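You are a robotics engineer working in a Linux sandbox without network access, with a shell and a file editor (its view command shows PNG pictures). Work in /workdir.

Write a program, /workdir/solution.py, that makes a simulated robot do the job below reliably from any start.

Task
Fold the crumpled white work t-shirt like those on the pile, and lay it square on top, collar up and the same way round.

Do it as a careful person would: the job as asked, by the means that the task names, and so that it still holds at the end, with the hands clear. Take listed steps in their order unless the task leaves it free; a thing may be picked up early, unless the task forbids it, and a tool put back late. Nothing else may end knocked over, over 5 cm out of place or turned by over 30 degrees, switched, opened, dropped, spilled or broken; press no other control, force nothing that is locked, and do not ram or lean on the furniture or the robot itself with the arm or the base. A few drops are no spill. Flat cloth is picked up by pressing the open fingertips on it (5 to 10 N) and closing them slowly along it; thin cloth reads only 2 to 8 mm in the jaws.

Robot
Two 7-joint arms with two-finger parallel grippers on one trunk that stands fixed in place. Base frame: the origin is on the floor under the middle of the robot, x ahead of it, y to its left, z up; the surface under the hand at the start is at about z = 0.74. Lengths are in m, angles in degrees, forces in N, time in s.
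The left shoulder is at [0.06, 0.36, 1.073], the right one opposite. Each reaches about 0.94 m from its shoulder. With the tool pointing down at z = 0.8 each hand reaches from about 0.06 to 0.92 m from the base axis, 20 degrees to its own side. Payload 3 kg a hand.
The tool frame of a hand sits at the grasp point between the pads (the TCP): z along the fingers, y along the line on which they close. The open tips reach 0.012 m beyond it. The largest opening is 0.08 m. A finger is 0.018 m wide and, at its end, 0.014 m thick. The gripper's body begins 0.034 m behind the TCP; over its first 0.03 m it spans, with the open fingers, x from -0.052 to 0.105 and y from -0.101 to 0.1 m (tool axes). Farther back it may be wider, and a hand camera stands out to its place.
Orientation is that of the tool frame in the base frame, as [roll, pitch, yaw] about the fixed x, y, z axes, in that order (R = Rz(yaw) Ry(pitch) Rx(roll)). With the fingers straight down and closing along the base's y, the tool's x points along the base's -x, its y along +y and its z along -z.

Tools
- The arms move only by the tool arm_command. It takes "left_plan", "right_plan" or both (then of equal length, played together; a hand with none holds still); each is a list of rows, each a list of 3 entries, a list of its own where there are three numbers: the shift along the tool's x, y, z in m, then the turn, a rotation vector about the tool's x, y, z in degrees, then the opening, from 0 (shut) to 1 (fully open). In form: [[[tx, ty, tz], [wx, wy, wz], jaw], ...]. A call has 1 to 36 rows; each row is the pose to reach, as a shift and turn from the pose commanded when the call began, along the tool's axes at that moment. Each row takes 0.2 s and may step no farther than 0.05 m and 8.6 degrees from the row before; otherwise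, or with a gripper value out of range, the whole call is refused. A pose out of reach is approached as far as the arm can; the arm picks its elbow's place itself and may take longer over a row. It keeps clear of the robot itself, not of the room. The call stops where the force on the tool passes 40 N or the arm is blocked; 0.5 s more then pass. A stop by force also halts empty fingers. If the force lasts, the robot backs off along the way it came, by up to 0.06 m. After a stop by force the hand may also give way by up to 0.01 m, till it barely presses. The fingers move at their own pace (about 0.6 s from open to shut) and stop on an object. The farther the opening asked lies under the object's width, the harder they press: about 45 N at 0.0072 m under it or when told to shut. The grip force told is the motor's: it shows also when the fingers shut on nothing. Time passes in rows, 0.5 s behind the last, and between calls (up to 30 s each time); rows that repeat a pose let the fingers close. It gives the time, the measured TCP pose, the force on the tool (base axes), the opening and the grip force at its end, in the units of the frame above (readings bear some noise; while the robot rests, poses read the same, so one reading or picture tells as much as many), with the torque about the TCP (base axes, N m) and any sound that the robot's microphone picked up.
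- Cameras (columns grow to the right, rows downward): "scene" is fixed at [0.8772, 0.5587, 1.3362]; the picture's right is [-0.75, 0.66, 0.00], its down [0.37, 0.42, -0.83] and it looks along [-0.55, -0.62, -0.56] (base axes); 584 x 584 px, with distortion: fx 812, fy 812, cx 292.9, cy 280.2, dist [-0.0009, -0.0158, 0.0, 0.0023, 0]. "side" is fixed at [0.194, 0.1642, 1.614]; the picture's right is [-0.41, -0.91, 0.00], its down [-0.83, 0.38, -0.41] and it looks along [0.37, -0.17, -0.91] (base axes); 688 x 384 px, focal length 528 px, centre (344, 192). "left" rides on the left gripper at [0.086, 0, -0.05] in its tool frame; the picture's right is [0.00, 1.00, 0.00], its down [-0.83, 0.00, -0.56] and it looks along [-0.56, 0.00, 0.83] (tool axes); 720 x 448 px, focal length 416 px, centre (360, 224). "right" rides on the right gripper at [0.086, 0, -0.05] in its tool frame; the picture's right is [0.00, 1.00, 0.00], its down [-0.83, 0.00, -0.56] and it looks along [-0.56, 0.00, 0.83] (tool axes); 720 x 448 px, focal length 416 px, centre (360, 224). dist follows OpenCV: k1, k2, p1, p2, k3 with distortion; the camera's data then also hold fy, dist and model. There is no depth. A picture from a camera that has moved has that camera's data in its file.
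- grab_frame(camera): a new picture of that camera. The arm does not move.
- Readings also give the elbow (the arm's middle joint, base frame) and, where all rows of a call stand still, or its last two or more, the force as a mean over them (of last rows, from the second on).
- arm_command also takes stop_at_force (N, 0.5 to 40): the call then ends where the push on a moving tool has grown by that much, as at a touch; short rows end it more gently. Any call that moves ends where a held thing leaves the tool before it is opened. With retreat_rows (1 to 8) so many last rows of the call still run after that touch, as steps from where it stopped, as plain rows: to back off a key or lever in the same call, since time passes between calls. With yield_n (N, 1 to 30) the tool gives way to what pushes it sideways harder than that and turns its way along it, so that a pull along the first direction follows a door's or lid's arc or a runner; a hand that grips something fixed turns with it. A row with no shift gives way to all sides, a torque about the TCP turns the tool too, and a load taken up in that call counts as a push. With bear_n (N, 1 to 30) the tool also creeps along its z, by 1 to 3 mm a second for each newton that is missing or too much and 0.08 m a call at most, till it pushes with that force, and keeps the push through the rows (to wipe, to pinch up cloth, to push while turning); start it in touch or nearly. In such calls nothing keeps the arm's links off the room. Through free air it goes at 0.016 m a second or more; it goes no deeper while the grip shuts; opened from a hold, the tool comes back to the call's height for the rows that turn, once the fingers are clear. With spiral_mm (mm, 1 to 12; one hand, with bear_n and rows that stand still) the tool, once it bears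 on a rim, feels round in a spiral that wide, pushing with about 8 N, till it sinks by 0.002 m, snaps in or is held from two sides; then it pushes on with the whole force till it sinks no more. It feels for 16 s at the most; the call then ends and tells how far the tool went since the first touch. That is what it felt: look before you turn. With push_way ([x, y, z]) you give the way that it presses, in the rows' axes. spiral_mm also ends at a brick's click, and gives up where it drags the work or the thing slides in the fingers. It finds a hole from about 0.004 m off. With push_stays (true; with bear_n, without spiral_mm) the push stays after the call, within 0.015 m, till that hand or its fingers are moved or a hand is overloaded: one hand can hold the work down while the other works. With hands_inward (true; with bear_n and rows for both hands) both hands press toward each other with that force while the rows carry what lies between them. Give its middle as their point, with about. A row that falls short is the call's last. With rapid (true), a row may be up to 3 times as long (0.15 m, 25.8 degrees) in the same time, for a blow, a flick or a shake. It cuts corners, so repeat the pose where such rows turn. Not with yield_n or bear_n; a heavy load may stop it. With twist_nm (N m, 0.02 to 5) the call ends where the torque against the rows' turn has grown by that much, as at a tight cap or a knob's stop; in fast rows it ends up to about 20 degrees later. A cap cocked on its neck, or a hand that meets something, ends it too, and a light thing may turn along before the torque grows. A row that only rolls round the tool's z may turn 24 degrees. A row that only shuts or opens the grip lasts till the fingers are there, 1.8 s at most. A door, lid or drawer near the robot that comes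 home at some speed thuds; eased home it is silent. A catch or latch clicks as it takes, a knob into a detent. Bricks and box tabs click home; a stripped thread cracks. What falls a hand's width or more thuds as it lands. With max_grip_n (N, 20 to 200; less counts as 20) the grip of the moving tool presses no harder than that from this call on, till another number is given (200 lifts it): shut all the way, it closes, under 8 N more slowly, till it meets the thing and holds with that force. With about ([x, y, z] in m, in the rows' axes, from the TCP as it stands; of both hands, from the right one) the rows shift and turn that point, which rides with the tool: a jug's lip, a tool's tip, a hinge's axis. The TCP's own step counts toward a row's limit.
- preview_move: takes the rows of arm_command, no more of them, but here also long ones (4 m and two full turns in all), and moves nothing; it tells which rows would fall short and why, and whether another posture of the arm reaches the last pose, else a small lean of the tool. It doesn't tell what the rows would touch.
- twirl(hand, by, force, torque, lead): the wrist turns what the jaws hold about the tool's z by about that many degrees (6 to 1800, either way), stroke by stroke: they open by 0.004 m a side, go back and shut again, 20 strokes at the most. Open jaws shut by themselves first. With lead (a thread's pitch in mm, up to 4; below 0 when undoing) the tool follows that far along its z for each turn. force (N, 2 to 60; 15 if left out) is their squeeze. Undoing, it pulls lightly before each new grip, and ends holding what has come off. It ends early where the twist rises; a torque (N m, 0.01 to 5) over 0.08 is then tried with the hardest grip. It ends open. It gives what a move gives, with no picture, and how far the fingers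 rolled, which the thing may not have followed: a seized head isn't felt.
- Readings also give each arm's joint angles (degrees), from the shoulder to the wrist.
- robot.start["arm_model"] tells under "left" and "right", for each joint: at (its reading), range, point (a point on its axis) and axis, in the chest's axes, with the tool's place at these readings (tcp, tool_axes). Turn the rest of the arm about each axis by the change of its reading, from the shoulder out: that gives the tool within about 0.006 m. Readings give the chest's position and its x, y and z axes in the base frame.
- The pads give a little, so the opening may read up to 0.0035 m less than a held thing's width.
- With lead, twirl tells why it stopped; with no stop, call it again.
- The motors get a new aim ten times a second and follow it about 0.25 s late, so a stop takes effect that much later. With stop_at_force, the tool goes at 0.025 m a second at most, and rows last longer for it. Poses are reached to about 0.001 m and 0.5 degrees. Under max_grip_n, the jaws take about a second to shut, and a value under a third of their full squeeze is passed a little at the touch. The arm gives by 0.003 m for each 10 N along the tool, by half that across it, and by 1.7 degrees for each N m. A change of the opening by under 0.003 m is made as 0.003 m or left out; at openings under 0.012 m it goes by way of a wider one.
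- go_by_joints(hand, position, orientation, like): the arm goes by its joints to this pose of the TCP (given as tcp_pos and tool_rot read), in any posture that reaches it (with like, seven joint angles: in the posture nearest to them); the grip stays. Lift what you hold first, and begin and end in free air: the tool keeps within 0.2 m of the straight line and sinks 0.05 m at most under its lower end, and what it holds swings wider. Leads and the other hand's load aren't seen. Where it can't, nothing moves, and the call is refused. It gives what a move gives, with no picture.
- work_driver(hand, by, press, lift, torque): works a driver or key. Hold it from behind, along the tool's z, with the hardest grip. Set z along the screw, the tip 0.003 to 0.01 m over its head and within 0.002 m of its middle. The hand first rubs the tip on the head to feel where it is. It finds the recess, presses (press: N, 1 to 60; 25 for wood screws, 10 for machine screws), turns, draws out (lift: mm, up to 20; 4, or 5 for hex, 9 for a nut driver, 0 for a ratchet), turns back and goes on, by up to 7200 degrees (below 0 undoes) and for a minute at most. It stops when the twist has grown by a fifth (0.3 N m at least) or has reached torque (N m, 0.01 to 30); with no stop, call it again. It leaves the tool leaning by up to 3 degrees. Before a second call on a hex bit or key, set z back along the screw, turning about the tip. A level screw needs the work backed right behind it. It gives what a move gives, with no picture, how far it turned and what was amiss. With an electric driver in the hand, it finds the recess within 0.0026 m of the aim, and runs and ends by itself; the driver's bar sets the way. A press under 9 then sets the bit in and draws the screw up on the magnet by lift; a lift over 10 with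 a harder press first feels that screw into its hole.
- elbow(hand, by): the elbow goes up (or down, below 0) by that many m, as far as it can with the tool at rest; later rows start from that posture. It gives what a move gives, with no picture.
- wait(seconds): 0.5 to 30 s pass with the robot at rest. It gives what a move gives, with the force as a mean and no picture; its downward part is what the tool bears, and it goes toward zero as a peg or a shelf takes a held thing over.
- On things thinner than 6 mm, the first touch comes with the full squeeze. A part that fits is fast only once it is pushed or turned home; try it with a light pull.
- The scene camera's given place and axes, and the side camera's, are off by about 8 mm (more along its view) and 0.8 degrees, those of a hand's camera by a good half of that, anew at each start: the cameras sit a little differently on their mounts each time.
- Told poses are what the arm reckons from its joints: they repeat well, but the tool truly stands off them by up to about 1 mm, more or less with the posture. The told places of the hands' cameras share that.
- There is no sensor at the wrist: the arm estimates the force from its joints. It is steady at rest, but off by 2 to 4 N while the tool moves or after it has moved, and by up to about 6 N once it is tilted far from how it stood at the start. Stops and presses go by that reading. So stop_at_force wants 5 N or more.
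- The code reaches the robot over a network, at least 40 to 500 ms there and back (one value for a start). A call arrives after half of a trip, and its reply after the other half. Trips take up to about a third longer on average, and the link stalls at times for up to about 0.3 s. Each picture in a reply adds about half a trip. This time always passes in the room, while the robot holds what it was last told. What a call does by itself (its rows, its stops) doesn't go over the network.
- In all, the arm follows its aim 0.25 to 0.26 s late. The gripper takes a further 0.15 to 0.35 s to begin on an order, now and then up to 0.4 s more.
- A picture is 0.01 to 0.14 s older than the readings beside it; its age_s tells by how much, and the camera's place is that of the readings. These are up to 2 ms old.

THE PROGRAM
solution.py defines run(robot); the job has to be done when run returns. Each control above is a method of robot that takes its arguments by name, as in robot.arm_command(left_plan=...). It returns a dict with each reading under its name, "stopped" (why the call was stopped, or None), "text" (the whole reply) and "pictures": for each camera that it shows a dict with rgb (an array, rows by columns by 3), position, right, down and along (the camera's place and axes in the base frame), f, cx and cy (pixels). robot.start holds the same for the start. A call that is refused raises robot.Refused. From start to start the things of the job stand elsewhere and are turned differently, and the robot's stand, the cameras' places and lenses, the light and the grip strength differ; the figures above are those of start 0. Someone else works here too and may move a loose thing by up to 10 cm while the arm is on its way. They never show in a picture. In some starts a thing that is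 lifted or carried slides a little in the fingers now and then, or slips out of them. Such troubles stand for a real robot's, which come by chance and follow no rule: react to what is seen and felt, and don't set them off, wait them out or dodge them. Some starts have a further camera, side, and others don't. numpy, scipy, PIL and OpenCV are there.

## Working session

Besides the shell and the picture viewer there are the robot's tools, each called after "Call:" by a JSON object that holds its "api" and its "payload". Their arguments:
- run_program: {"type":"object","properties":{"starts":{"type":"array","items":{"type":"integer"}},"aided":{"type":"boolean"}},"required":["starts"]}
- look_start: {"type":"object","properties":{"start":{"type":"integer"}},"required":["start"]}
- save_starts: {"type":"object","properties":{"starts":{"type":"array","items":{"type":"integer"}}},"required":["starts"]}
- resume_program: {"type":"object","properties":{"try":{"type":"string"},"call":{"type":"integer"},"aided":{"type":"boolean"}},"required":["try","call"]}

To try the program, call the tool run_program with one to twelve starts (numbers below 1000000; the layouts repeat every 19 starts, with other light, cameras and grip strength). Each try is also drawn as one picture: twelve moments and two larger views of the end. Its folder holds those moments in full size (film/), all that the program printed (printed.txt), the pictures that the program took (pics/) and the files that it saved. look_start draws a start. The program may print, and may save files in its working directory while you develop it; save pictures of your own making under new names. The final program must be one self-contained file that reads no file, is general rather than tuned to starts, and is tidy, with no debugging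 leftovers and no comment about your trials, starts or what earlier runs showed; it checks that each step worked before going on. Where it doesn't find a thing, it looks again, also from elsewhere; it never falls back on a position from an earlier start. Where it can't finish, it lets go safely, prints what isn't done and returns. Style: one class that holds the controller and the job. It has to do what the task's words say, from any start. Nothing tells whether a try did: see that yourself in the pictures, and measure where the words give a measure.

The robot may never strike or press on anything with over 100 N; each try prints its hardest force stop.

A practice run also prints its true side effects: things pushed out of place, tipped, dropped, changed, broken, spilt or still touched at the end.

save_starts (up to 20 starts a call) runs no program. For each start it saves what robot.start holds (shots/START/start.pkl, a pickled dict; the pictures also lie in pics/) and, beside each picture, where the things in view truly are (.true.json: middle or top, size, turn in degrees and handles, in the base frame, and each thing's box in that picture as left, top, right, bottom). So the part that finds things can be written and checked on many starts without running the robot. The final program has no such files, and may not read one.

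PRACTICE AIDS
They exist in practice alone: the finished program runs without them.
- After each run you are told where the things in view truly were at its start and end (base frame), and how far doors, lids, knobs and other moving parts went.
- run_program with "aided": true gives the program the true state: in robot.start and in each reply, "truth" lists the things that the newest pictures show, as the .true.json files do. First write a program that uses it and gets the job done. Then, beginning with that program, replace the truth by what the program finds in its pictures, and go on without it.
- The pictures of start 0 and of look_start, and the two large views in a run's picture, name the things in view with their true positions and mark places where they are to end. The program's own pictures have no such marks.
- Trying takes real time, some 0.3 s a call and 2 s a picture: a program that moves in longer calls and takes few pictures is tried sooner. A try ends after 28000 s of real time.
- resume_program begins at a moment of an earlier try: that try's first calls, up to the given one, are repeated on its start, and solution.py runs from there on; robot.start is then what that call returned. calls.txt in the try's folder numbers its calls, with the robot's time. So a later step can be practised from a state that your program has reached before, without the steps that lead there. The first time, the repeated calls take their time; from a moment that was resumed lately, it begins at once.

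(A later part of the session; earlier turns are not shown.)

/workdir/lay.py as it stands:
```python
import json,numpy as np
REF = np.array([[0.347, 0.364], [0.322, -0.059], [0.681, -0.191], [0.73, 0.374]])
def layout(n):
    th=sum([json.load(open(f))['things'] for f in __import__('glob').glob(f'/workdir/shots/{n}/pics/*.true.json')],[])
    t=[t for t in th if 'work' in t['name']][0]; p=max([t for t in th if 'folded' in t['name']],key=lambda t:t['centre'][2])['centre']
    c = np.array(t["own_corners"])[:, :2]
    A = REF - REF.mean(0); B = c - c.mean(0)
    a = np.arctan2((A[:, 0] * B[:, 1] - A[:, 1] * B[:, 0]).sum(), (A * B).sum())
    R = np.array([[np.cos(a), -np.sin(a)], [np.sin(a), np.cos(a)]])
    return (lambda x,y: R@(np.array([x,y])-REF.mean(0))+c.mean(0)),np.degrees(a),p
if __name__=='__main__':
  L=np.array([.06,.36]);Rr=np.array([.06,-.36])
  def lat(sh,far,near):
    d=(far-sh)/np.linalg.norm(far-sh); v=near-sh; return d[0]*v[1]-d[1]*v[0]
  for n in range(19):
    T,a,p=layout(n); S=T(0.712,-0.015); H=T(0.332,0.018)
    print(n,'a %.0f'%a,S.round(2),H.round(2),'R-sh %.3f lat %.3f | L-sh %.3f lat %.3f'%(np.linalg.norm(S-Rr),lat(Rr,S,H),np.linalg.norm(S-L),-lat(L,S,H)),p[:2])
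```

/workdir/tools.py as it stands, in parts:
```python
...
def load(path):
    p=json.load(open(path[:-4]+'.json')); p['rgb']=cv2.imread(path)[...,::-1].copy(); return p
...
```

```bash
cd /workdir && grep -h "TEXT" runs/010_start*/log.txt | sed -e 's/.*left_elbow/left_elbow/' | cut -c1-400 | awk '{print substr($0, 35)}' | sed -e 's/[-0-9.]\+/N/g' | sort | uniq -c | sort -rn | head -20; grep -h -i "force\|stop" runs/010_start{0,6,11}/log.txt | grep -v TEXT | cut -c1-400 | head; head -c 1500 runs/010_start0/calls.txt; grep -n "meet" -r runs/010_start0/*.txt | head -3 | cut -c1-1200
```

```text
      4 ] left hand out of reach, approached as far as the arm can: row N (row N: the arm would meet the other arm; short by N m and N degrees) right_tcp_pos: [N, N, N] right_tool_rot: [N, N, N] right_wrist_force: [N, N, N] right_moment: [N, N, N] right_grip_w
      3 ] right_tcp_pos: [N, N, N] right_tool_rot: [N, N, N] right_wrist_force: [N, N, N] right_moment: [N, N, N] right_grip_width: N right_grasp_force: N right_joint angles: [N, N, N, N, N, N, N] right_elbow: [N, N, N] 
      3 ] left hand out of reach, approached as far as the arm can: row N (row N: the arm would meet the other arm; short by N m and N degrees) right_tcp_pos: [N, N, N] right_tool_rot: [N, N, N] right_wrist_force: [N, N, N] right_moment: [N, N, N] right_grip_
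      3 ] left hand out of reach, approached as far as the arm can: row N (row N: the arm would meet the other arm; short by N m and N degrees) right_tcp_pos: [N, N, N] right_tool_rot: [N, N, N] right_wrist_force: [N, N, N] right_moment: [N, N, N] right_g
      3 N] left hand out of reach, approached as far as the arm can: row N (row N: the arm would meet the other arm; short by N m and N degrees) right_tcp_pos: [N, N, N] right_tool_rot: [N, N, N] right_wrist_force: [N, N, N] right_moment: [N, N, N] right_grip_w
      3 N] left hand out of reach, approached as far as the arm can: row N (row N: the arm would meet the other arm; short by N m and N degrees) right_tcp_pos: [N, N, N] right_tool_rot: [N, N, N] right_wrist_force: [N, N, N] right_moment: [N, N, N] right_
      3  right_tcp_pos: [N, N, N] right_tool_rot: [N, N, N] right_wrist_force: [N, N, N] right_moment: [N, N, N] right_grip_width: N right_grasp_force: N right_joint angles: [N, N, N, N, N, N, N] right_elbow: [N, N, N
      3  left hand out of reach, approached as far as the arm can: row N (row N: the arm would meet the other arm; short by N m and N degrees) right_tcp_pos: [N, N, N] right_tool_rot: [N, N, N] right_wrist_force: [N, N, N] right_moment: [N, N, N] right_grip_
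      3  left hand out of reach, approached as far as the arm can: row N (row N: the arm would meet the other arm; short by N m and N degrees) right_tcp_pos: [N, N, N] right_tool_rot: [N, N, N] right_wrist_force: [N, N, N] right_moment: [N, N, N] right_grip
      2 left hand out of reach, approached as far as the arm can: row N (row N: the arm would meet the other arm; short by N m and N degrees) right_tcp_pos: [N, N, N] right_tool_rot: [N, N, N] right_wrist_force: [N, N, N] right_moment: [N, N, N] right_grip_w
      2 ] right_tcp_pos: [N, N, N] right_tool_rot: [N, N, N] right_wrist_force: [N, N, N] right_moment: [N, N, N] right_grip_width: N right_grasp_force: N right_joint angles: [N, N, N, N, N, N, N] right_elbow: [N, N, N]
      2 ] right_tcp_pos: [N, N, N] right_tool_rot: [N, N, N] right_wrist_force: [N, N, N] right_moment: [N, N, N] right_grip_width: N right_grasp_force: N right_joint angles: [N, N, N, N, N, N, N] right_elbow: [N, N, N
      2 ] left hand out of reach, approached as far as the arm can: row N (row N: the arm would meet the other arm; short by N m and N degrees) right_tcp_pos: [N, N, N] right_tool_rot: [N, N, N] right_wrist_force: [N, N, N] right_moment: [N, N, N] right_gri
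      2 ] left hand out of reach, approached as far as the arm can: row N (row N: the arm would meet the other arm; short by N m and N degrees) right_tcp_pos: [N, N, N] right_tool_rot: [N, N, N] right_wrist_force: [N, N, N] right_moment: [N, N, N] right_gr
      2 N] right_tcp_pos: [N, N, N] right_tool_rot: [N, N, N] right_wrist_force: [N, N, N] right_moment: [N, N, N] right_grip_width: N right_grasp_force: N right_joint angles: [N, N, N, N, N, N, N] right_elbow: [N, N, N
      2 N] left hand out of reach, approached as far as the arm can: row N (row N: the arm would meet the other arm; short by N m and N degrees) right_tcp_pos: [N, N, N] right_tool_rot: [N, N, N] right_wrist_force: [N, N, N] right_moment: [N, N, N] right_grip_
      2 N] left hand out of reach, approached as far as the arm can: row N (row N: the arm would meet the other arm; short by N m and N degrees) right_tcp_pos: [N, N, N] right_tool_rot: [N, N, N] right_wrist_force: [N, N, N] right_moment: [N, N, N] right_g
      2  right_tcp_pos: [N, N, N] right_tool_rot: [N, N, N] right_wrist_force: [N, N, N] right_moment: [N, N, N] right_grip_width: N right_grasp_force: N right_joint angles: [N, N, N, N, N, N, N] right_elbow: [N, N, N] right
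      1 right_tcp_pos: [N, N, N] right_tool_rot: [N, N, N] right_wrist_force: [N, N, N] right_moment: [N, N, N] right_grip_width: N right_grasp_force: N right_joint angles: [N, N, N, N, N, N, N] right_elbow: [N, N, N
      1 left hand out of reach, approached as far as the arm can: row N (row N: the arm would meet the other arm; short by N m and N degrees) right_tcp_pos: [N, N, N] right_tool_rot: [N, N, N] right_wrist_force: [N, N, N] right_moment: [N, N, N] right_grip_width:
[196.9 real 201] carry stopped in row 29 (right hand): the force on the tool passed its limit at 58 N (the readings are from after the stop); the commanded pose is now the measured one | l [0.4364, -0.4006, 0.9259] F=[-0.1, -1.2, -1.2] w=0.0 g=33.9 q=[-98, -66, 140, 49, 42, 57, -7] | r [0.5773, -0.5995, 0.927] F=[1.1, 0.6, -1.1] w=0.01 g=0.1 q=[-32, 16, 9, 120, -7, 47, -149]
[212.7 real 215] over stopped in row 8 (right hand): the arm was blocked; the commanded pose is now the measured one | l [0.74, 0.1437, 0.9325] F=[-0.2, -0.2, 2.2] w=0.0 g=34.7 q=[2, 40, 20, 82, -14, 62, -135] | r [0.5146, 0.0815, 0.9323] F=[0.4, -0.3, 0.4] w=0.0 g=0.1 q=[28, 26, 17, 106, -8, 52, 40]
[196.5 real 212] carry stopped in row 30 (right hand): the arm was blocked; the commanded pose is now the measured one | l [0.4361, -0.4009, 0.9291] F=[-0.7, -0.6, -0.6] w=0.0 g=23.5 q=[-95, -69, 132, 49, 49, 59, -9] | r [0.5699, -0.6086, 0.9289] F=[1.8, 0.7, 0.4] w=0.0 g=21.1 q=[-46, 19, 20, 116, -1, 55, -148]
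[197.3 real 214] up stopped in row 2 (right hand): the arm was blocked; the commanded pose is now the measured one | l [0.4397, -0.3977, 0.9314] F=[0.0, 0.2, -0.3] w=0.0 g=23.5 q=[-94, -69, 132, 50, 50, 59, -10] | r [0.5724, -0.6088, 0.9308] F=[3.0, 0.6, -0.4] w=0.0 g=21.4 q=[-46, 19, 20, 115, -1, 56, -148]
[232.0 real 246] carry stopped in row 32 (right hand): the force on the tool passed its limit at 46 N (the readings are from after the stop); the commanded pose is now the measured one | l [0.4333, -0.3656, 0.9354] F=[-0.6, -0.1, 0.2] w=0.0 g=23.4 q=[-94, -64, 134, 54, 45, 66, -18] | r [0.5438, -0.5822, 0.9336] F=[2.9, 0.0, 0.3] w=0.0 g=2.4 q=[-44, 13, 18, 122, 1, 55, -146]
[269.4 real 283] carry stopped in row 34 (right hand): the force on the tool passed its limit at 46 N (the readings are from after the stop); the commanded pose is now the measured one | l [0.5358, -0.3513, 0.9481] F=[0.1, 0.3, -0.1] w=0.0 g=23.6 q=[-106, -67, 138, 47, 49, 59, -42] | r [0.5784, -0.5852, 0.9463] F=[2.6, -0.8, 1.8] w=0.0 g=0.1 q=[-42, 17, 18, 116, 3, 57, -131]
[195.8 real 191] carry stopped in row 33 (right hand): the force on the tool passed its limit at 52 N (the readings are from after the stop); the commanded pose is now the measured one | l [0.4312, -0.418, 0.9358] F=[-0.7, -0.6, 2.0] w=0.0 g=27.3 q=[-95, -68, 134, 50, 50, 53, -18] | r [0.5407, -0.6332, 0.9349] F=[1.1, 0.0, 0.9] w=0.0063 g=0.0 q=[-46, 17, 16, 117, -2, 57, -150]
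1 1.7 s arm_command
2 4.1 s go_by_joints
3 6.5 s go_by_joints
4 9.3 s arm_command
5 10.6 s arm_command
6 15.1 s arm_command
7 18.7 s arm_command
8 20.0 s elbow
9 21.1 s elbow
10 24.5 s arm_command
11 30.7 s arm_command
12 35.5 s arm_command
13 37.2 s arm_command
14 41.9 s go_by_joints
15 45.5 s go_by_joints
16 48.2 s arm_command
17 49.5 s arm_command
18 54.8 s arm_command
19 58.2 s arm_command
20 59.7 s elbow
21 60.7 s elbow
22 64.2 s arm_command
23 70.5 s arm_command
24 75.7 s arm_command
25 77.4 s arm_command
26 82.0 s go_by_joints
27 86.0 s go_by_joints
28 88.4 s arm_command
29 89.9 s arm_command
30 95.2 s arm_command
31 98.7 s arm_command
32 100.3 s elbow
33 101.3 s elbow
34 104.4 s arm_command
35 110.8 s arm_command
36 115.5 s arm_command
37 117.3 s arm_command
38 122.0 s go_by_joints
39 126.2 s go_by_joints
40 128.6 s arm_command
41 130.0 s arm_command
42 135.3 s arm_command
43 138.8 s arm_command
44 140.4 s elbow
45 141.4 s elbow
46 144.5 s arm_command
47 152.6 s arm_command
48 154.4 s arm_command
49 158.6 s arm_command
50 161.1 s arm_command
51 165.8 s go_by_joints
52 170.3 s go_by_joints
53 173.1 s arm_command
54 175.2 s arm_command
55 180.6 s arm_command
56 183.9 s arm_command
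57 185.5 s elbow
58 186.5 s elbow
59 190.4 s arm_command
60 196.9 s arm_command
61 199.4 s arm_command
62 204.1 s go_by_joints
63 210.1 s go_by_joints
64 212.7 s arm_command
65 214.8 s arm_command
66 221.0 s arm_command
67 224.6 s arm_command
68 225.8 s elbow
69 227.2 s elbow
70 231.2 s arm_coruns/010_start0/log.txt:16:   TEXT time: 35.5 left_tcp_pos: [0.3247, -0.2705, 0.9016] left_tool_rot: [179.9, 0.0, 90.0] left_wrist_force: [1.2, -0.2, 0.0] left_moment: [0.05, 0.14, 0.04] left_grip_width: 0.0 left_grasp_force: 34.6 left_joint angles: [-89.5, -37.8, 152.3, 94.4, 20.8, 53.0, -34.8] left_elbow: [0.0961, 0.1081, 1.2779] left hand out of reach, approached as far as the arm can: row 6 (row 6: the arm would meet the other arm; short by 0.009 m and 0.0 degrees) right_tcp_pos: [0.3179, -0.5186, 0.8956] right_tool_rot: [174.2, 3.7, -90.1] right_wrist_force: [1.3, 1.0, -0.4] right_moment: [-0.25, -0.01, -0.05] right_grip_w
runs/010_start0/log.txt:131:   TEXT time: 335.9 left_tcp_pos: [0.3252, -0.2701, 0.8516] left_tool_rot: [180.0, -0.1, 90.1] left_wrist_force: [0.3, 0.0, 0.5] left_moment: [-0.12, -0.01, 0.21] left_grip_width: 0.0 left_grasp_force: 35.1 left_joint angles: [-96.8, -40.7, 161.4, 94.8, 16.4, 47.3, -32.4] left_elbow: [0.118, 0.1, 1.2619] left hand out of reach, approached as far as the arm can: row 11 (row 11: the arm would meet the other arm; short by 0.013 m and 0.0 degrees) right_tcp_pos: [0.3163, -0.5178, 0.8427] right_tool_rot: [173.6, 4.0, -90.3] right_wrist_force: [0.4, 0.5, 0.2] right_moment: [-0.26, -0.1, 0.04] right_grip_wid
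```

View /workdir/runs/010_start0/film.png

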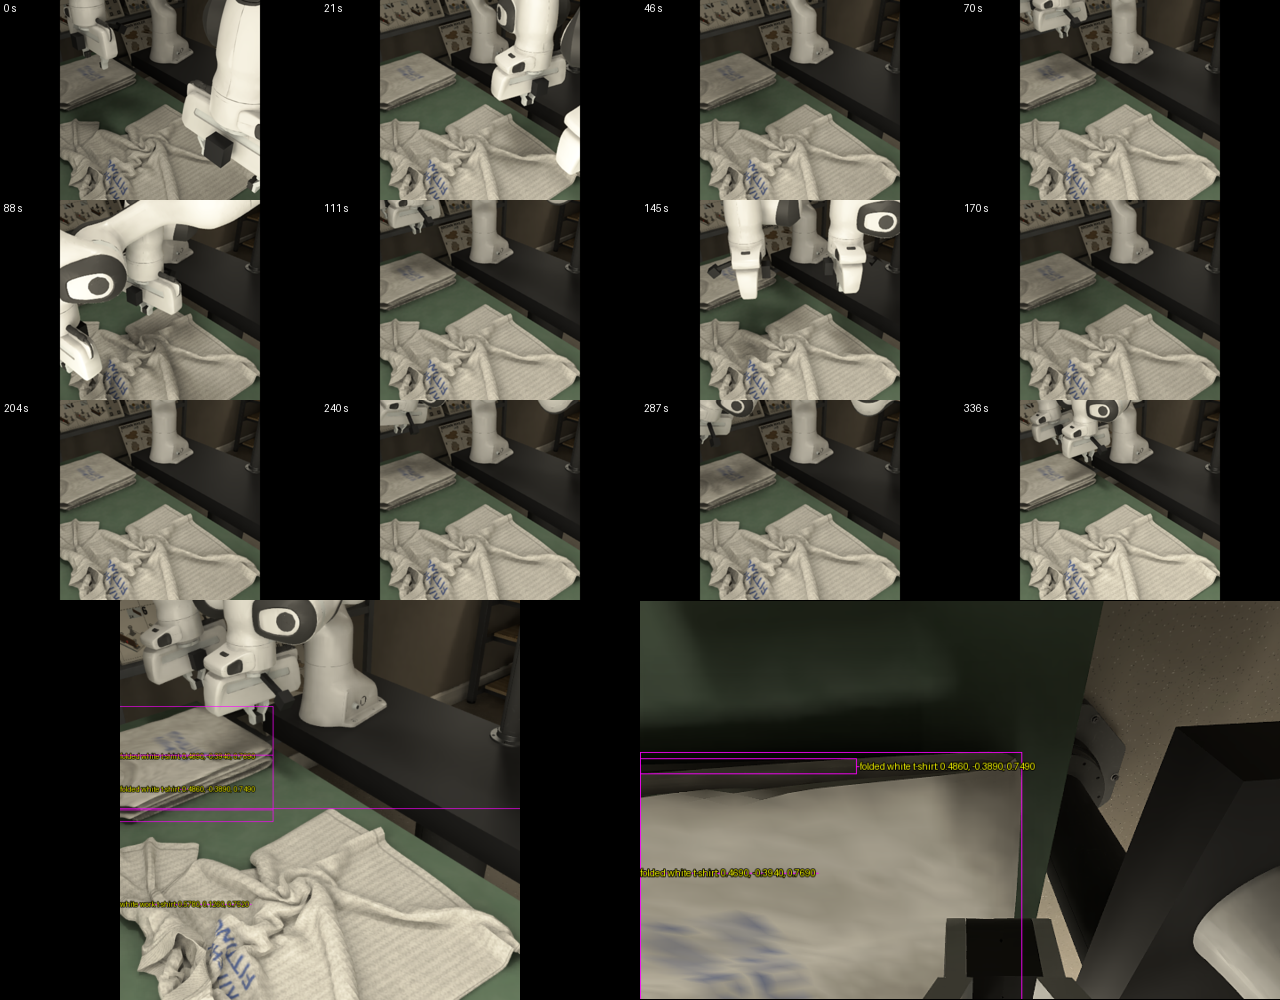

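View /workdir/start0/pics/000_scene.png

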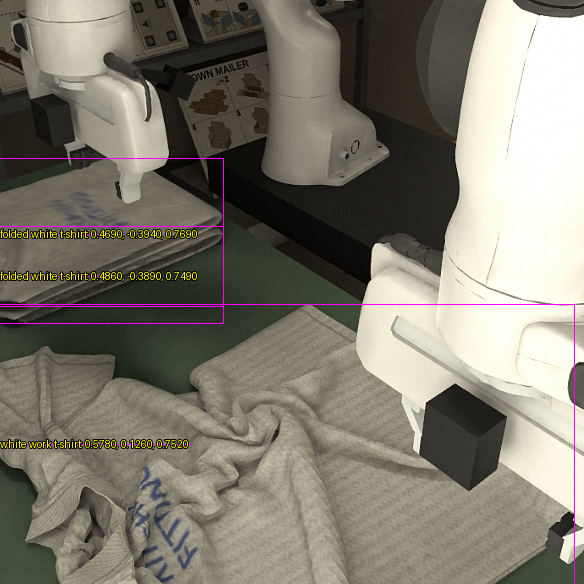

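```bash
cd /workdir && ls runs/007_start0/pics runs/007_start6/pics; python3 -c "
import json
for t in json.load(open('shots/0/pics/000_side.true.json'))['things']: print(t)
for t in json.load(open('shots/0/pics/000_scene.true.json'))['things']: print(t)
"; python3 -c "
from PIL import Image
import glob
fs=[sorted(glob.glob(f'runs/007_start{s}/pics/*right.png'))[-1] for s in (0,6)]+['shots/0/pics/000_side.png','shots/3/pics/000_scene.png']
W=Image.new('RGB',(1440,1032))
for i,f in enumerate(fs): W.paste(Image.open(f),((i%2)*720,(i//2)*448))
W.save('v/a.jpg',quality=85)
"
```

```text
runs/007_start0/pics:
000_left.json
000_left.png
000_right.json
000_right.png
000_scene.json
000_scene.png
000_side.json
000_side.png
002_left.json
002_left.png
003_right.json
003_right.png
019_left.json
019_left.png
020_right.json
020_right.png
027_scene.json
027_scene.png
030_side.json
030_side.png
031_scene.json
031_scene.png
038_right.json
038_right.png
039_side.json
039_side.png
040_scene.json
040_scene.png

runs/007_start6/pics:
000_left.json
000_left.png
000_right.json
000_right.png
000_scene.json
000_scene.png
000_side.json
000_side.png
002_left.json
002_left.png
003_right.json
003_right.png
020_left.json
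020_left.png
021_right.json
021_right.png
027_scene.json
027_scene.png
030_side.json
030_side.png
031_scene.json
031_scene.png
037_right.json
037_right.png
038_side.json
038_side.png
039_scene.json
039_scene.png
{'name': 'white work t-shirt', 'centre': [0.578, 0.126, 0.752], 'corners': [[0.322, -0.059, 0.742], [0.678, -0.199, 0.742], [0.743, 0.37, 0.749], [0.347, 0.364, 0.742]], 'top_z': 0.794, 'own_corners': [[0.347, 0.364, 0.742], [0.322, -0.059, 0.742], [0.681, -0.191, 0.757], [0.73, 0.374, 0.741]], 'lies_open': 0.55, 'neck': [0.73, 0.104, 0.745], 'box': [110, 89, 435, 384]}
{'name': 'folded white t-shirt', 'centre': [0.469, -0.394, 0.769], 'size': [0.286, 0.372, 0.02], 'yaw': -89.0, 'tilt': 0, 'foot_top_z': [0.76, 0.779], 'box': [466, 101, 684, 245]}
{'name': 'folded white t-shirt', 'centre': [0.486, -0.389, 0.749], 'size': [0.286, 0.372, 0.02], 'yaw': -91.0, 'tilt': 0, 'foot_top_z': [0.736, 0.762], 'box': [461, 122, 553, 247]}
{'name': 'white work t-shirt', 'centre': [0.578, 0.126, 0.752], 'corners': [[0.322, -0.059, 0.742], [0.678, -0.199, 0.742], [0.743, 0.37, 0.749], [0.347, 0.364, 0.742]], 'top_z': 0.794, 'own_corners': [[0.347, 0.364, 0.742], [0.322, -0.059, 0.742], [0.681, -0.191, 0.757], [0.73, 0.374, 0.741]], 'lies_open': 0.55, 'neck': [0.73, 0.104, 0.745], 'box': [-14, 304, 574, 588]}
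{'name': 'folded white t-shirt', 'centre': [0.469, -0.394, 0.769], 'size': [0.286, 0.372, 0.02], 'yaw': -89.0, 'tilt': 0, 'foot_top_z': [0.76, 0.779], 'box': [-14, 158, 223, 306]}
{'name': 'folded white t-shirt', 'centre': [0.486, -0.389, 0.749], 'size': [0.286, 0.372, 0.02], 'yaw': -91.0, 'tilt': 0, 'foot_top_z': [0.736, 0.762], 'box': [-14, 226, 223, 323]}
```

View /workdir/v/a.jpg

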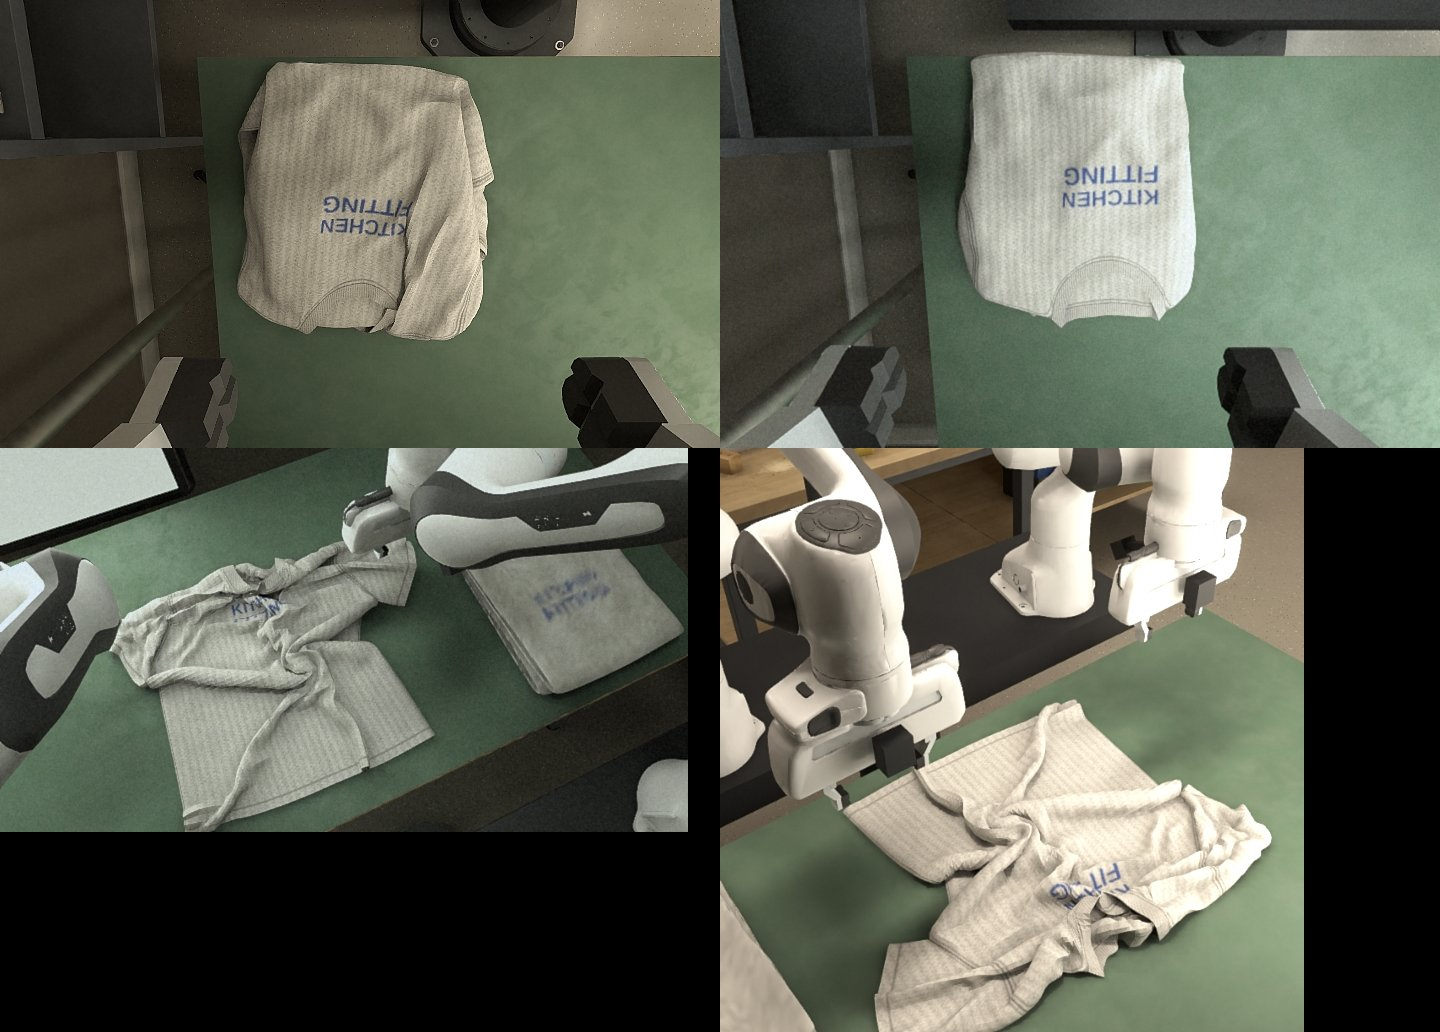

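```bash
cd /workdir && sed -n '/def z_lay/,$p' exp007.py | tail -75; grep -h "lay\|carry\|hang\|turn" runs/007_start{0,6,3,4}/log.txt runs/007_start{0,6,3,4}/printed.txt | cut -c1-330 | head -40
```

```text
def z_lay(b, V):
    T, a = frame(b)
    if not b.pinch({"left": at("left", *T(0.334, V["hy"]), 0.018, a - 90, 0.55, 29), "right": at("right", *T(0.712, V["sy"]), 0.02, a + 180, 0.55, 33)}): return False
    u, v = unit(BETA), unit(BETA + 90)
    H = np.array([0.385, 0.46])
    def both(d, h, s, dh=0.015, lean=0):
        return {"left": at("left", *(H + d * u), h + dh, BETA - 180, lean=lean * u), "right": at("right", *(H + d * u - s * v), h, BETA + 90, lean=lean * u)}
    top = 0.55
    b.go(up(b, 0.1), both(0.06, top, 0.53), tag="lift")
    b.go(both(0.06, top, 0.63), step=0.02, tag="spread", stop_at_force=5)
    span = np.linalg.norm((b.aim["left"] - b.aim["right"])[:2]) - 0.012
    note("span", span)
    b.go(*[both(d, top, span) for d in (0.06, 0.01, 0.11, 0.11, -0.02, -0.02, 0.01)], step=0.14, turn=20, rapid=True, tag="shake")
    W = 0.28; far = 2 * W + V["d"]
    b.go(both(far - top, top, span), {"n": 3}, tag="back")
    b.go(both(far - W, W, span), both(far - W, W - 0.005, span), both(0.03, 0.06, span, 0.005, V["lean"]), both(0, 0.025, span, 0, V["lean"]), step=0.03, tag="lay")
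    b.release()
    return True

def pair(c, th, h, span, jaw=np.nan, splay=8, most=70, turn=0, tip=0):
    u = unit(th); w = unit(th - 90)
    return {"left": at("left", *(c + u * span / 2), h, th - 180 + turn, jaw, most, -splay * u + tip * w), "right": at("right", *(c - u * span / 2), h, th - turn, jaw, most, splay * u + tip * w)}

def carry(b, V, pile):
    P = look(b)
    (cx, cy), (w, l), ang = cv2.minAreaRect(P.astype(np.float32))
    th = (ang - BETA + 45) % 90 - 45 + BETA
    u, v = unit(th), unit(th + 90)
    A, B = P @ u, P @ v
    b0 = B.min()
    note("strip", round(th, 1), "len %.3f" % (B.max() - b0), [(round(d, 2), round(A[abs(B - b0 - d) < 0.004].min() - A.min(), 3), round(np.ptp(A[abs(B - b0 - d) < 0.004]), 3)) for d in np.arange(0.06, 0.62, 0.08)])
    s = A[abs(B - b0 - 0.37) < 0.01]
    c = u * (s.min() + s.max()) / 2 + v * (b0 + 0.37)
    span = np.ptp(s) - 2 * V["inset"]; turn = V["turn"]
    if not b.pinch(pair(c, th, 0.024, span, V["jaw"], 8 if turn else 0, turn=turn)): return
    top = 0.46
    b.go(pair(c, th, 0.08, span, splay=8 if turn else 0, turn=turn), pair(c, th, top, span + 0.004, turn=turn), step=0.035, tag="raise")
    b.snap("scene")
    span += 0.004
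    legs = [pair(c + (np.array([0.58, -0.1]) - c) * k / 4, th + (90 - th) * k / 4, top, span, turn=turn) for k in range(1, 5)]
    def over(x, h, tip=0):
        for dy in np.arange(0, 0.3, 0.004):
            p = pair(np.array([x, pile[1] + dy]), 90, h, span, np.nan, 8, min(65, 30 + 200 * (h - 0.07)), turn, tip)
            if stretch("left", p["left"]) < 0.71:
                return p
    far, near = pile[0] + 0.186, pile[0] - 0.186
    b.go(*legs, over(far + 0.015, top), {"n": 4}, step=0.035, tag="carry")
    b.snap("side", "scene")
    legs = [over(far + 0.015 - 0.33 * t, 0.41 - 0.31 * t, V["tip"] * t) for t in (0, 0.15, 0.3, 0.5, 0.75, 1)]
    b.go(*legs, over(near + 0.012, 0.072, V["tip"]), step=0.03, tag="lay")
    b.release()
    b.go({"left": at("left", 0.45, -0.1, 0.35, -90), "right": at("right", 0.45, pile[1] - 0.1, 0.35, 45)}, step=0.1, turn=24, rapid=True, tag="away")
    b.go({"left": at("left", 0.45, 0.2, 0.5, -45), "right": at("right", pile[0] - 0.04, pile[1], 0.55, 0, 1, lean=(-22, 0))}, step=0.1, turn=24, rapid=True, tag="look")
    b.snap("right", "side", "scene")

D = dict(sy=-0.014, hy=0.018, d=0.0, lean=0, inset=0.015, turn=0, jaw=0.55, tip=0)
VARIANTS = {0.5774: {}, 0.5956: dict(d=0.03, lean=20, tip=20), 0.5449: dict(turn=90, inset=0.008), 0.5087: dict(d=0.03, tip=20, inset=0.022),
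            0.4928: dict(lean=20, turn=90, inset=0.008, d=0.015), 0.4613: dict(sy=-0.005, d=0.015, inset=0.01, tip=20), 0.437: dict(sy=-0.022, lean=20, jaw=0.8),
            0.5733: dict(hy=0.03, d=0.015, jaw=0.8, inset=0.02, tip=20), 0.4973: dict(hy=0.008, d=0.03, jaw=0.4), 0.4827: dict(d=0.015, lean=20, jaw=0.4, tip=20, inset=0.01),
            0.5178: dict(d=0.015, turn=90, inset=0.015, jaw=0.7), 0.6414: dict(d=0.015, inset=0.03, tip=20)}

def run(robot):
    b = Base(robot)
    V = {**D, **VARIANTS[robot.start["left_tcp_pos"][0]]}
    note(V)
    b.survey(0.25, -0.3)
    pile = max([t for t in robot.start["truth"] if "folded" in t["name"]], key=lambda t: t["centre"][2])["centre"]
    if z_lay(b, V):
        carry(b, V, pile)
{'sy': -0.014, 'hy': 0.018, 'd': 0.0, 'lean': 0, 'inset': 0.015, 'turn': 0, 'jaw': 0.55, 'tip': 0}
[23.0 real 372] spread stopped in row 2 (right hand): the force on the tool changed by as much as was asked; the commanded pose now lies on the row's line, as far along as the tool got | l [0.4428, 0.4736, 1.3024] F=[0.6, -0.2, 0.4] w=0.0034 g=45.2 q=[19, -30, -25, 110, -12, 97, -172] | r [0.5575, -0.0664, 1.2864] F=[1.7, 1.1, -
[33.6 real 564] lay  | l [0.385, 0.46, 0.7647] F=[1.6, -0.7, 1.7] w=0.0034 g=44.7 q=[-6, 16, -3, 162, 32, 2, -208] | r [0.497, -0.0683, 0.7655] F=[2.8, 0.5, 3.0] w=0.0042 g=45.3 q=[23, 30, 9, 130, -13, 20, -59]
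[63.9 real 927] carry  | l [0.6707, -0.2805, 1.1998] F=[-0.8, -2.0, -2.5] w=0.0022 g=45.2 q=[26, 51, 40, 49, -32, 41, -34] | r [0.6698, -0.5076, 1.2009] F=[1.2, -2.2, -2.1] w=0.0036 g=42.9 q=[-3, 15, -15, 80, 12, 88, -109]
[69.7 real 1022] lay  | l [0.2964, -0.2809, 0.8126] F=[0.7, -0.6, 0.3] w=0.0022 g=44.8 q=[37, 48, 35, 100, -38, 37, 1] | r [0.2952, -0.5072, 0.8128] F=[2.5, -0.7, 1.1] w=0.0036 g=42.9 q=[-8, -1, -26, 168, 13, 27, -135]
{'sy': -0.022, 'hy': 0.018, 'd': 0.0, 'lean': 20, 'inset': 0.015, 'turn': 0, 'jaw': 0.8, 'tip': 0}
[23.8 real 376] spread stopped in row 5 (right hand): the force on the tool changed by as much as was asked; the commanded pose now lies on the row's line, as far along as the tool got | l [0.4442, 0.47, 1.3042] F=[1.1, -4.1, -0.5] w=0.0031 g=30.1 q=[23, -30, -27, 110, -13, 97, -170] | r [0.5729, -0.1375, 1.2898] F=[-0.9, 2.4, -
[34.0 real 566] lay  | l [0.385, 0.4599, 0.7656] F=[-0.7, -2.6, 2.5] w=0.0031 g=30.3 q=[-33, 23, 15, 169, 8, -26, -195] | r [0.5124, -0.1358, 0.7652] F=[2.6, 2.7, 4.6] w=0.0037 g=30.2 q=[44, 32, -19, 143, -17, -13, -55]
[62.9 real 938] carry  | l [0.6201, -0.271, 1.2001] F=[0.5, -1.9, -1.0] w=0.0075 g=12.7 q=[34, 43, 26, 51, -16, 55, -37] | r [0.6205, -0.5164, 1.1995] F=[1.7, 0.7, 0.6] w=0.0068 g=8.6 q=[22, 7, -43, 93, 12, 85, -112]
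[68.0 real 1044] lay  | l [0.2477, -0.2705, 0.8102] F=[1.2, 1.3, 0.2] w=0.0078 g=12.7 q=[52, 40, 22, 107, -24, 28, -2] | r [0.2448, -0.518, 0.8123] F=[2.7, -1.8, 0.3] w=0.0068 g=8.0 q=[22, -5, -67, 169, 1, 36, -135]
{'sy': -0.014, 'hy': 0.018, 'd': 0.03, 'lean': 0, 'inset': 0.022, 'turn': 0, 'jaw': 0.55, 'tip': 20}
[25.3 real 395] spread stopped in row 4 (right hand): the force on the tool changed by as much as was asked; the commanded pose now lies on the row's line, as far along as the tool got | l [0.4436, 0.4716, 1.3036] F=[0.1, -3.4, -1.8] w=0.0036 g=29.3 q=[24, -30, -28, 110, -14, 98, -170] | r [0.5666, -0.1064, 1.2886] F=[-1.4, 3.2,
[35.2 real 576] lay  | l [0.3845, 0.4597, 0.7657] F=[0.2, -0.5, 0.0] w=0.0036 g=29.2 q=[-5, 16, -4, 162, 32, 2, -209] | r [0.5055, -0.1057, 0.7664] F=[1.4, 1.1, 3.8] w=0.0043 g=28.7 q=[16, 29, 12, 132, -18, 19, -59]
[64.8 real 902] carry  | l [0.6706, -0.3297, 1.2002] F=[0.3, 0.8, -1.5] w=0.0022 g=29.4 q=[35, 58, 29, 43, -27, 19, -33] | r [0.6701, -0.5622, 1.1997] F=[-0.8, 0.5, -0.7] w=0.0029 g=29.0 q=[-9, 19, -15, 75, 12, 90, -114]
[70.8 real 1002] lay  | l [0.2955, -0.4688, 0.8125] F=[-0.4, 0.3, 0.1] w=0.0022 g=29.3 q=[64, 76, 28, 45, -61, 46, 13] | r [0.2948, -0.7029, 0.8129] F=[1.2, 0.5, -0.4] w=0.0029 g=29.2 q=[-35, 13, -21, 148, 63, 29, -204]
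{'sy': -0.014, 'hy': 0.018, 'd': 0.015, 'lean': 20, 'inset': 0.008, 'turn': 90, 'jaw': 0.55, 'tip': 0}
[34.3 real 577] lay  | l [0.3852, 0.4608, 0.7659] F=[0.7, -1.7, 0.7] w=0.0053 g=3.7 q=[-33, 23, 15, 169, 8, -26, -195] | r [0.513, -0.1427, 0.7651] F=[-0.3, 2.5, 3.6] w=0.0039 g=19.8 q=[45, 32, -22, 142, -27, -14, -47]
[61.2 real 856] carry  | l [0.6712, -0.326, 1.2005] F=[1.1, -2.7, -1.4] w=0.0039 g=19.8 q=[42, 53, 13, 47, -6, 16, 47] | r [0.6688, -0.5932, 1.1992] F=[0.3, 2.3, 2.1] w=0.0036 g=15.9 q=[126, -25, -138, 71, -9, 91, -14]
[68.1 real 981] lay  | l [0.3073, -0.41, 0.8199] F=[-0.6, -3.0, -0.4] w=0.0039 g=20.0 q=[42, 85, 71, 52, -75, 70, 92] | r [0.295, -0.6764, 0.812] F=[0.4, 2.6, 3.1] w=0.0036 g=16.3 q=[85, -13, -143, 152, -9, 24, -50]
```

```bash
cd /workdir && cat vp.py ids.py vo.py; S="0 1 2 3 4 5 6 7 8 10 11 12"; python3 vp.py 6 0.0019 $(python3 ids.py 007 right:-1 $S); for s in $S; do echo -n "$s: "; cat runs/007_start$s/{log,printed}.txt 2>/dev/null | grep "raise" | grep -o "w=[0-9.]*" | tr '\n' ' '; cat runs/007_start$s/{log,printed}.txt 2>/dev/null | grep "'inset'" ; done
```

```text
import sys,glob,os
from tools import *
from lay import layout
# final views centred on the pile: vp.py cols res run:id ...
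cols=int(sys.argv[1]); res=float(sys.argv[2]); ims=[]
for arg in sys.argv[3:]:
    rn,a=arg.split(':'); run=glob.glob(f'runs/{rn.replace("_","_start")}')[0]; n=int(rn.split('_')[1])%19
    px,py=(0.469,-0.494) if n==13 else layout(n)[2][:2]
    p=load(sorted(glob.glob(f'{run}/pics/{int(a):03d}_*.png'))[0]); X0,X1,Y0,Y1=px-0.25,px+0.26,py-0.22,py+0.26
    im=ortho(p,0.785,X0,X1,Y0,Y1,res,False)
    if not os.environ.get('NOBOX'): cv2.rectangle(im,(int((Y1-py-0.143)/res),int((X1-px-0.186)/res)),(int((Y1-py+0.143)/res),int((X1-px+0.186)/res)),(0,255,255),1)
    cv2.putText(im,arg,(5,20),0,0.6,(0,0,255),2); ims.append(im)
cv2.imwrite('v/o.jpg',tile(ims,cols),[1,88])
import sys,glob,os
# usage: ids.py run k starts...  -> args for vo.py: k-th (left+right) pair, or "cam:k" for k-th picture of a camera
run,k=sys.argv[1:3]; out=[]
for n in sys.argv[3:]:
    f=sorted(os.path.basename(p)[:-4] for p in glob.glob(f'runs/{run}_start{n}/pics/*.png') if '/000_' not in p)
    try:
        if ':' in k:
            c,i=k.split(':'); raw=c.startswith('R'); c=c.lstrip('R')
            out.append(f'{run}_{n}:'+('r' if raw else '')+[a[:3] for a in f if a.endswith(c)][int(i)])
        else:
            p=[(a[:3],b[:3]) for a,b in zip(f,f[1:]) if a.endswith('left') and b.endswith('right')][int(k)]
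            out.append(f'{run}_{n}:{p[0]}+{p[1]}')
    except IndexError: pass
print(*out)
import sys,glob,os
from tools import *
# usage: vo.py cols res run:id run:rid ...   (id "a+b" joins a left and a right picture)
cols=int(sys.argv[1]); res=float(sys.argv[2]); ims=[]
X0,X1,Y0,Y1=[float(v) for v in os.environ.get('BOX','0.22,0.98,-0.62,0.58').split(',')]
Z=float(os.environ.get('Z',0.747))
for arg in sys.argv[3:]:
    if ':' in arg: rn,a=arg.split(':')
    else: a=arg
    run=glob.glob(f'runs/{rn.replace("_","_start")}')[0]
    raw=a.startswith('r'); a=a.lstrip('r')
    ps=[load(sorted(glob.glob(f'{run}/pics/{int(k):03d}_*.png'))[0]) for k in a.split('+')]
    if raw:
        im=ps[0]['rgb'][...,::-1].copy(); k=(Y1-Y0)/res/im.shape[1]; k=min(k,(X1-X0)/res/im.shape[0]); im=cv2.resize(im,None,fx=k,fy=k,interpolation=cv2.INTER_AREA)
    else:
        o=[ortho(p,Z,X0,X1,Y0,Y1,res,False) for p in ps]; im=o[0]
        if len(o)>1:
            c=int((Y1-(ps[0]['position'][1]+ps[1]['position'][1])/2)/res); im[:,c:]=o[1][:,c:]
        drawgrid(im,X0,X1,Y0,Y1,res)
    cv2.putText(im,f'{rn}:{a}',(30,35),0,0.6,(0,0,255),2); ims.append(im)
cv2.imwrite('v/o.jpg',tile(ims,cols),[1,88])
0: w=0.0022 w=0.0036 {'sy': -0.014, 'hy': 0.018, 'd': 0.0, 'lean': 0, 'inset': 0.015, 'turn': 0, 'jaw': 0.55, 'tip': 0}
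1: w=0.0024 w=0.0035 {'sy': -0.014, 'hy': 0.018, 'd': 0.03, 'lean': 20, 'inset': 0.015, 'turn': 0, 'jaw': 0.55, 'tip': 20}
2: w=0.0022 w=0.004 {'sy': -0.014, 'hy': 0.018, 'd': 0.0, 'lean': 0, 'inset': 0.008, 'turn': 90, 'jaw': 0.55, 'tip': 0}
3: w=0.0022 w=0.0029 {'sy': -0.014, 'hy': 0.018, 'd': 0.03, 'lean': 0, 'inset': 0.022, 'turn': 0, 'jaw': 0.55, 'tip': 20}
4: w=0.0042 w=0.0036 {'sy': -0.014, 'hy': 0.018, 'd': 0.015, 'lean': 20, 'inset': 0.008, 'turn': 90, 'jaw': 0.55, 'tip': 0}
5: w=0.0034 w=0.0049 {'sy': -0.005, 'hy': 0.018, 'd': 0.015, 'lean': 0, 'inset': 0.01, 'turn': 0, 'jaw': 0.55, 'tip': 20}
6: w=0.0082 w=0.0068 {'sy': -0.022, 'hy': 0.018, 'd': 0.0, 'lean': 20, 'inset': 0.015, 'turn': 0, 'jaw': 0.8, 'tip': 0}
7: w=0.0038 w=0.0061 {'sy': -0.014, 'hy': 0.03, 'd': 0.015, 'lean': 0, 'inset': 0.02, 'turn': 0, 'jaw': 0.8, 'tip': 20}
8: w=0.0025 w=0.0021 {'sy': -0.014, 'hy': 0.008, 'd': 0.03, 'lean': 0, 'inset': 0.015, 'turn': 0, 'jaw': 0.4, 'tip': 0}
10: w=0.0025 w=0.0027 {'sy': -0.014, 'hy': 0.018, 'd': 0.015, 'lean': 20, 'inset': 0.01, 'turn': 0, 'jaw': 0.4, 'tip': 20}
11: w=0.003 w=0.0067 {'sy': -0.014, 'hy': 0.018, 'd': 0.015, 'lean': 0, 'inset': 0.015, 'turn': 90, 'jaw': 0.7, 'tip': 0}
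12: w=0.0031 w=0.0029 {'sy': -0.014, 'hy': 0.018, 'd': 0.015, 'lean': 0, 'inset': 0.03, 'turn': 0, 'jaw': 0.55, 'tip': 20}
```

View /workdir/v/o.jpg

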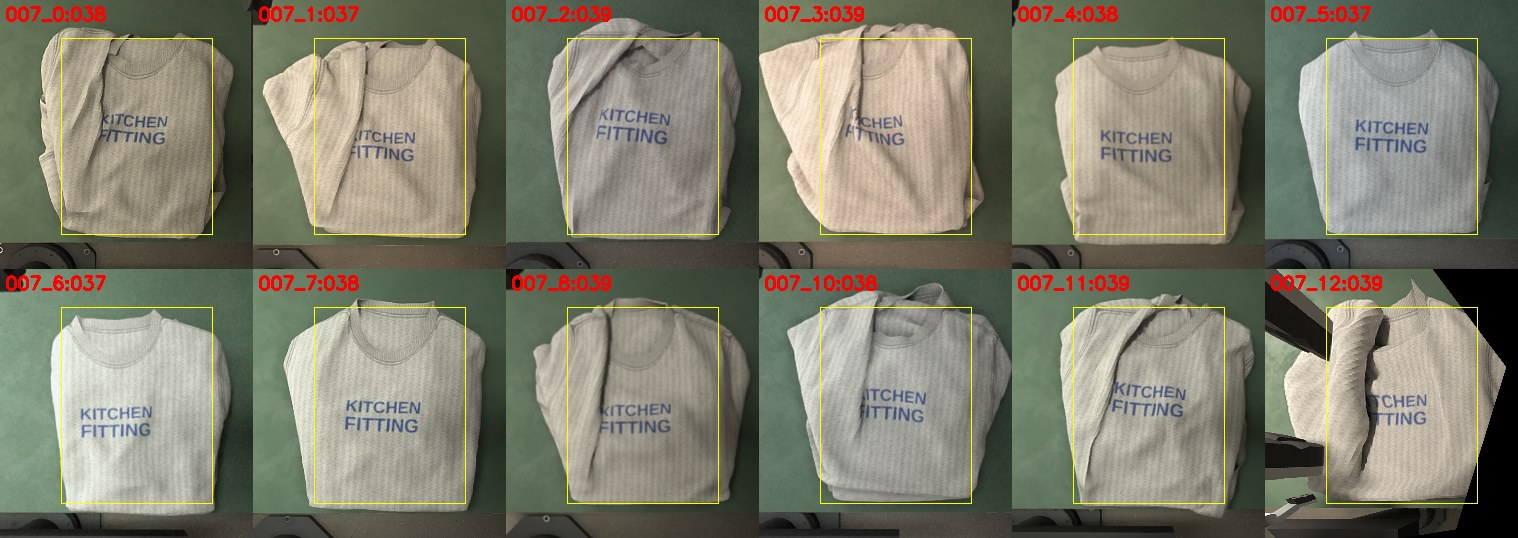

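```bash
cd /workdir && S=$(ls -d runs/008_start* | sed 's/.*start//' | sort -n | tr '\n' ' '); echo $S; BOX=0.3,0.92,-0.35,0.55 python3 vo.py 4 0.0024 $(python3 ids.py 008 1 $S); for s in $S; do echo -n "$s: "; grep "pinch" runs/008_start$s/log.txt | sed -n 2p | grep -o "w=[0-9.]*" | tr '\n' ' '; head -1 runs/008_start$s/log.txt; done
```

```text
0 1 2 3 4 5 6 7 9 10 11 12
0: {'M': 1, 'sy': -0.004, 'hy': 0.025, 'ds': 0.02, 'dh': -0.02, 'lean': 0, 'low': 0.09, 'inset': 0.015, 'cross': 0.365, 'h': 0.25, 'back': 0.05, 'by': 0.8, 'sin': 0.012, 'sjaw': 0.8, 'R': 0.16, 'crab': 10, 'fin': 0.012, 'rub': 4}
1: w=0.0038 w=0.0073 {'M': 0, 'sy': -0.004, 'hy': 0.025, 'ds': 0.02, 'dh': -0.02, 'lean': 20, 'low': 0.09, 'inset': 0.015, 'cross': 0.365, 'h': 0.25, 'back': 0.05, 'by': 0.8, 'sin': 0.012, 'sjaw': 0.8, 'R': 0.16, 'crab': 10, 'fin': 0.012, 'rub': 4}
2: {'M': 1, 'sy': -0.004, 'hy': 0.025, 'ds': 0.02, 'dh': -0.02, 'lean': 0, 'low': 0.09, 'inset': 0.015, 'cross': 0.365, 'h': 0.2, 'back': 0.08, 'by': 1.0, 'sin': 0.012, 'sjaw': 0.8, 'R': 0.16, 'crab': 10, 'fin': 0.012, 'rub': 4}
3: w=0.005 w=0.0062 {'M': 0, 'sy': -0.004, 'hy': 0.025, 'ds': 0.02, 'dh': -0.02, 'lean': 0, 'low': 0.09, 'inset': 0.015, 'cross': 0.365, 'h': 0.15, 'back': 0.12, 'by': 0.8, 'sin': 0.012, 'sjaw': 0.8, 'R': 0.16, 'crab': 10, 'fin': 0.012, 'rub': 8}
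4: w=0.0078 w=0.0039 {'M': 0, 'sy': -0.004, 'hy': 0.025, 'ds': 0.02, 'dh': -0.02, 'lean': 20, 'low': 0.09, 'inset': 0.015, 'cross': 0.365, 'h': 0.2, 'back': 0.08, 'by': 0.8, 'sin': 0.03, 'sjaw': 0.8, 'R': 0.16, 'crab': 10, 'fin': 0.03, 'rub': 4}
5: {'M': 1, 'sy': -0.004, 'hy': 0.025, 'ds': 0.02, 'dh': -0.02, 'lean': 20, 'low': 0.09, 'inset': 0.015, 'cross': 0.365, 'h': 0.15, 'back': 0.12, 'by': 0.6, 'sin': 0.012, 'sjaw': 0.8, 'R': 0.16, 'crab': 10, 'fin': 0.012, 'rub': 4}
6: w=0.0061 w=0.0068 {'M': 0, 'sy': -0.004, 'hy': 0.025, 'ds': 0.02, 'dh': -0.02, 'lean': 0, 'low': 0.12, 'inset': 0.015, 'cross': 0.365, 'h': 0.2, 'back': 0.08, 'by': 0.8, 'sin': 0.005, 'sjaw': 0.6, 'R': 0.16, 'crab': 10, 'fin': 0.005, 'rub': 4}
7: w=0.0042 w=0.0065 {'M': 0, 'sy': -0.004, 'hy': 0.025, 'ds': 0.02, 'dh': -0.02, 'lean': 0, 'low': 0.09, 'inset': 0.015, 'cross': 0.365, 'h': 0.25, 'back': 0.08, 'by': 0.8, 'sin': 0.02, 'sjaw': 1.0, 'R': 0.125, 'crab': 20, 'fin': 0.02, 'rub': 4}
9: {'M': 0, 'sy': -0.004, 'hy': 0.025, 'ds': 0.02, 'dh': -0.02, 'lean': 20, 'low': 0.09, 'inset': 0.015, 'cross': 0.365, 'h': 0.2, 'back': 0.12, 'by': 0.8, 'sin': 0.012, 'sjaw': 0.8, 'R': 0.125, 'crab': 10, 'fin': 0.012, 'rub': 2}
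10: w=0.0076 w=0.0059 {'M': 0, 'sy': -0.004, 'hy': 0.025, 'ds': 0.02, 'dh': -0.02, 'lean': 20, 'low': 0.07, 'inset': 0.015, 'cross': 0.365, 'h': 0.15, 'back': 0.14, 'by': 0.8, 'sin': 0.012, 'sjaw': 0.8, 'R': 0.2, 'crab': 10, 'fin': 0.012, 'rub': 4}
11: w=0.0045 w=0.0067 {'M': 0, 'sy': -0.004, 'hy': 0.025, 'ds': 0.02, 'dh': -0.02, 'lean': 0, 'low': 0.07, 'inset': 0.015, 'cross': 0.365, 'h': 0.28, 'back': 0.0, 'by': 0.8, 'sin': 0.012, 'sjaw': 0.8, 'R': 0.16, 'crab': 10, 'fin': 0.012, 'rub': 2}
12: {'M': 1, 'sy': -0.004, 'hy': 0.025, 'ds': 0.02, 'dh': -0.02, 'lean': 20, 'low': 0.09, 'inset': 0.015, 'cross': 0.365, 'h': 0.2, 'back': 0.08, 'by': 0.9, 'sin': 0.012, 'sjaw': 0.8, 'R': 0.16, 'crab': 10, 'fin': 0.012, 'rub': 8}
```

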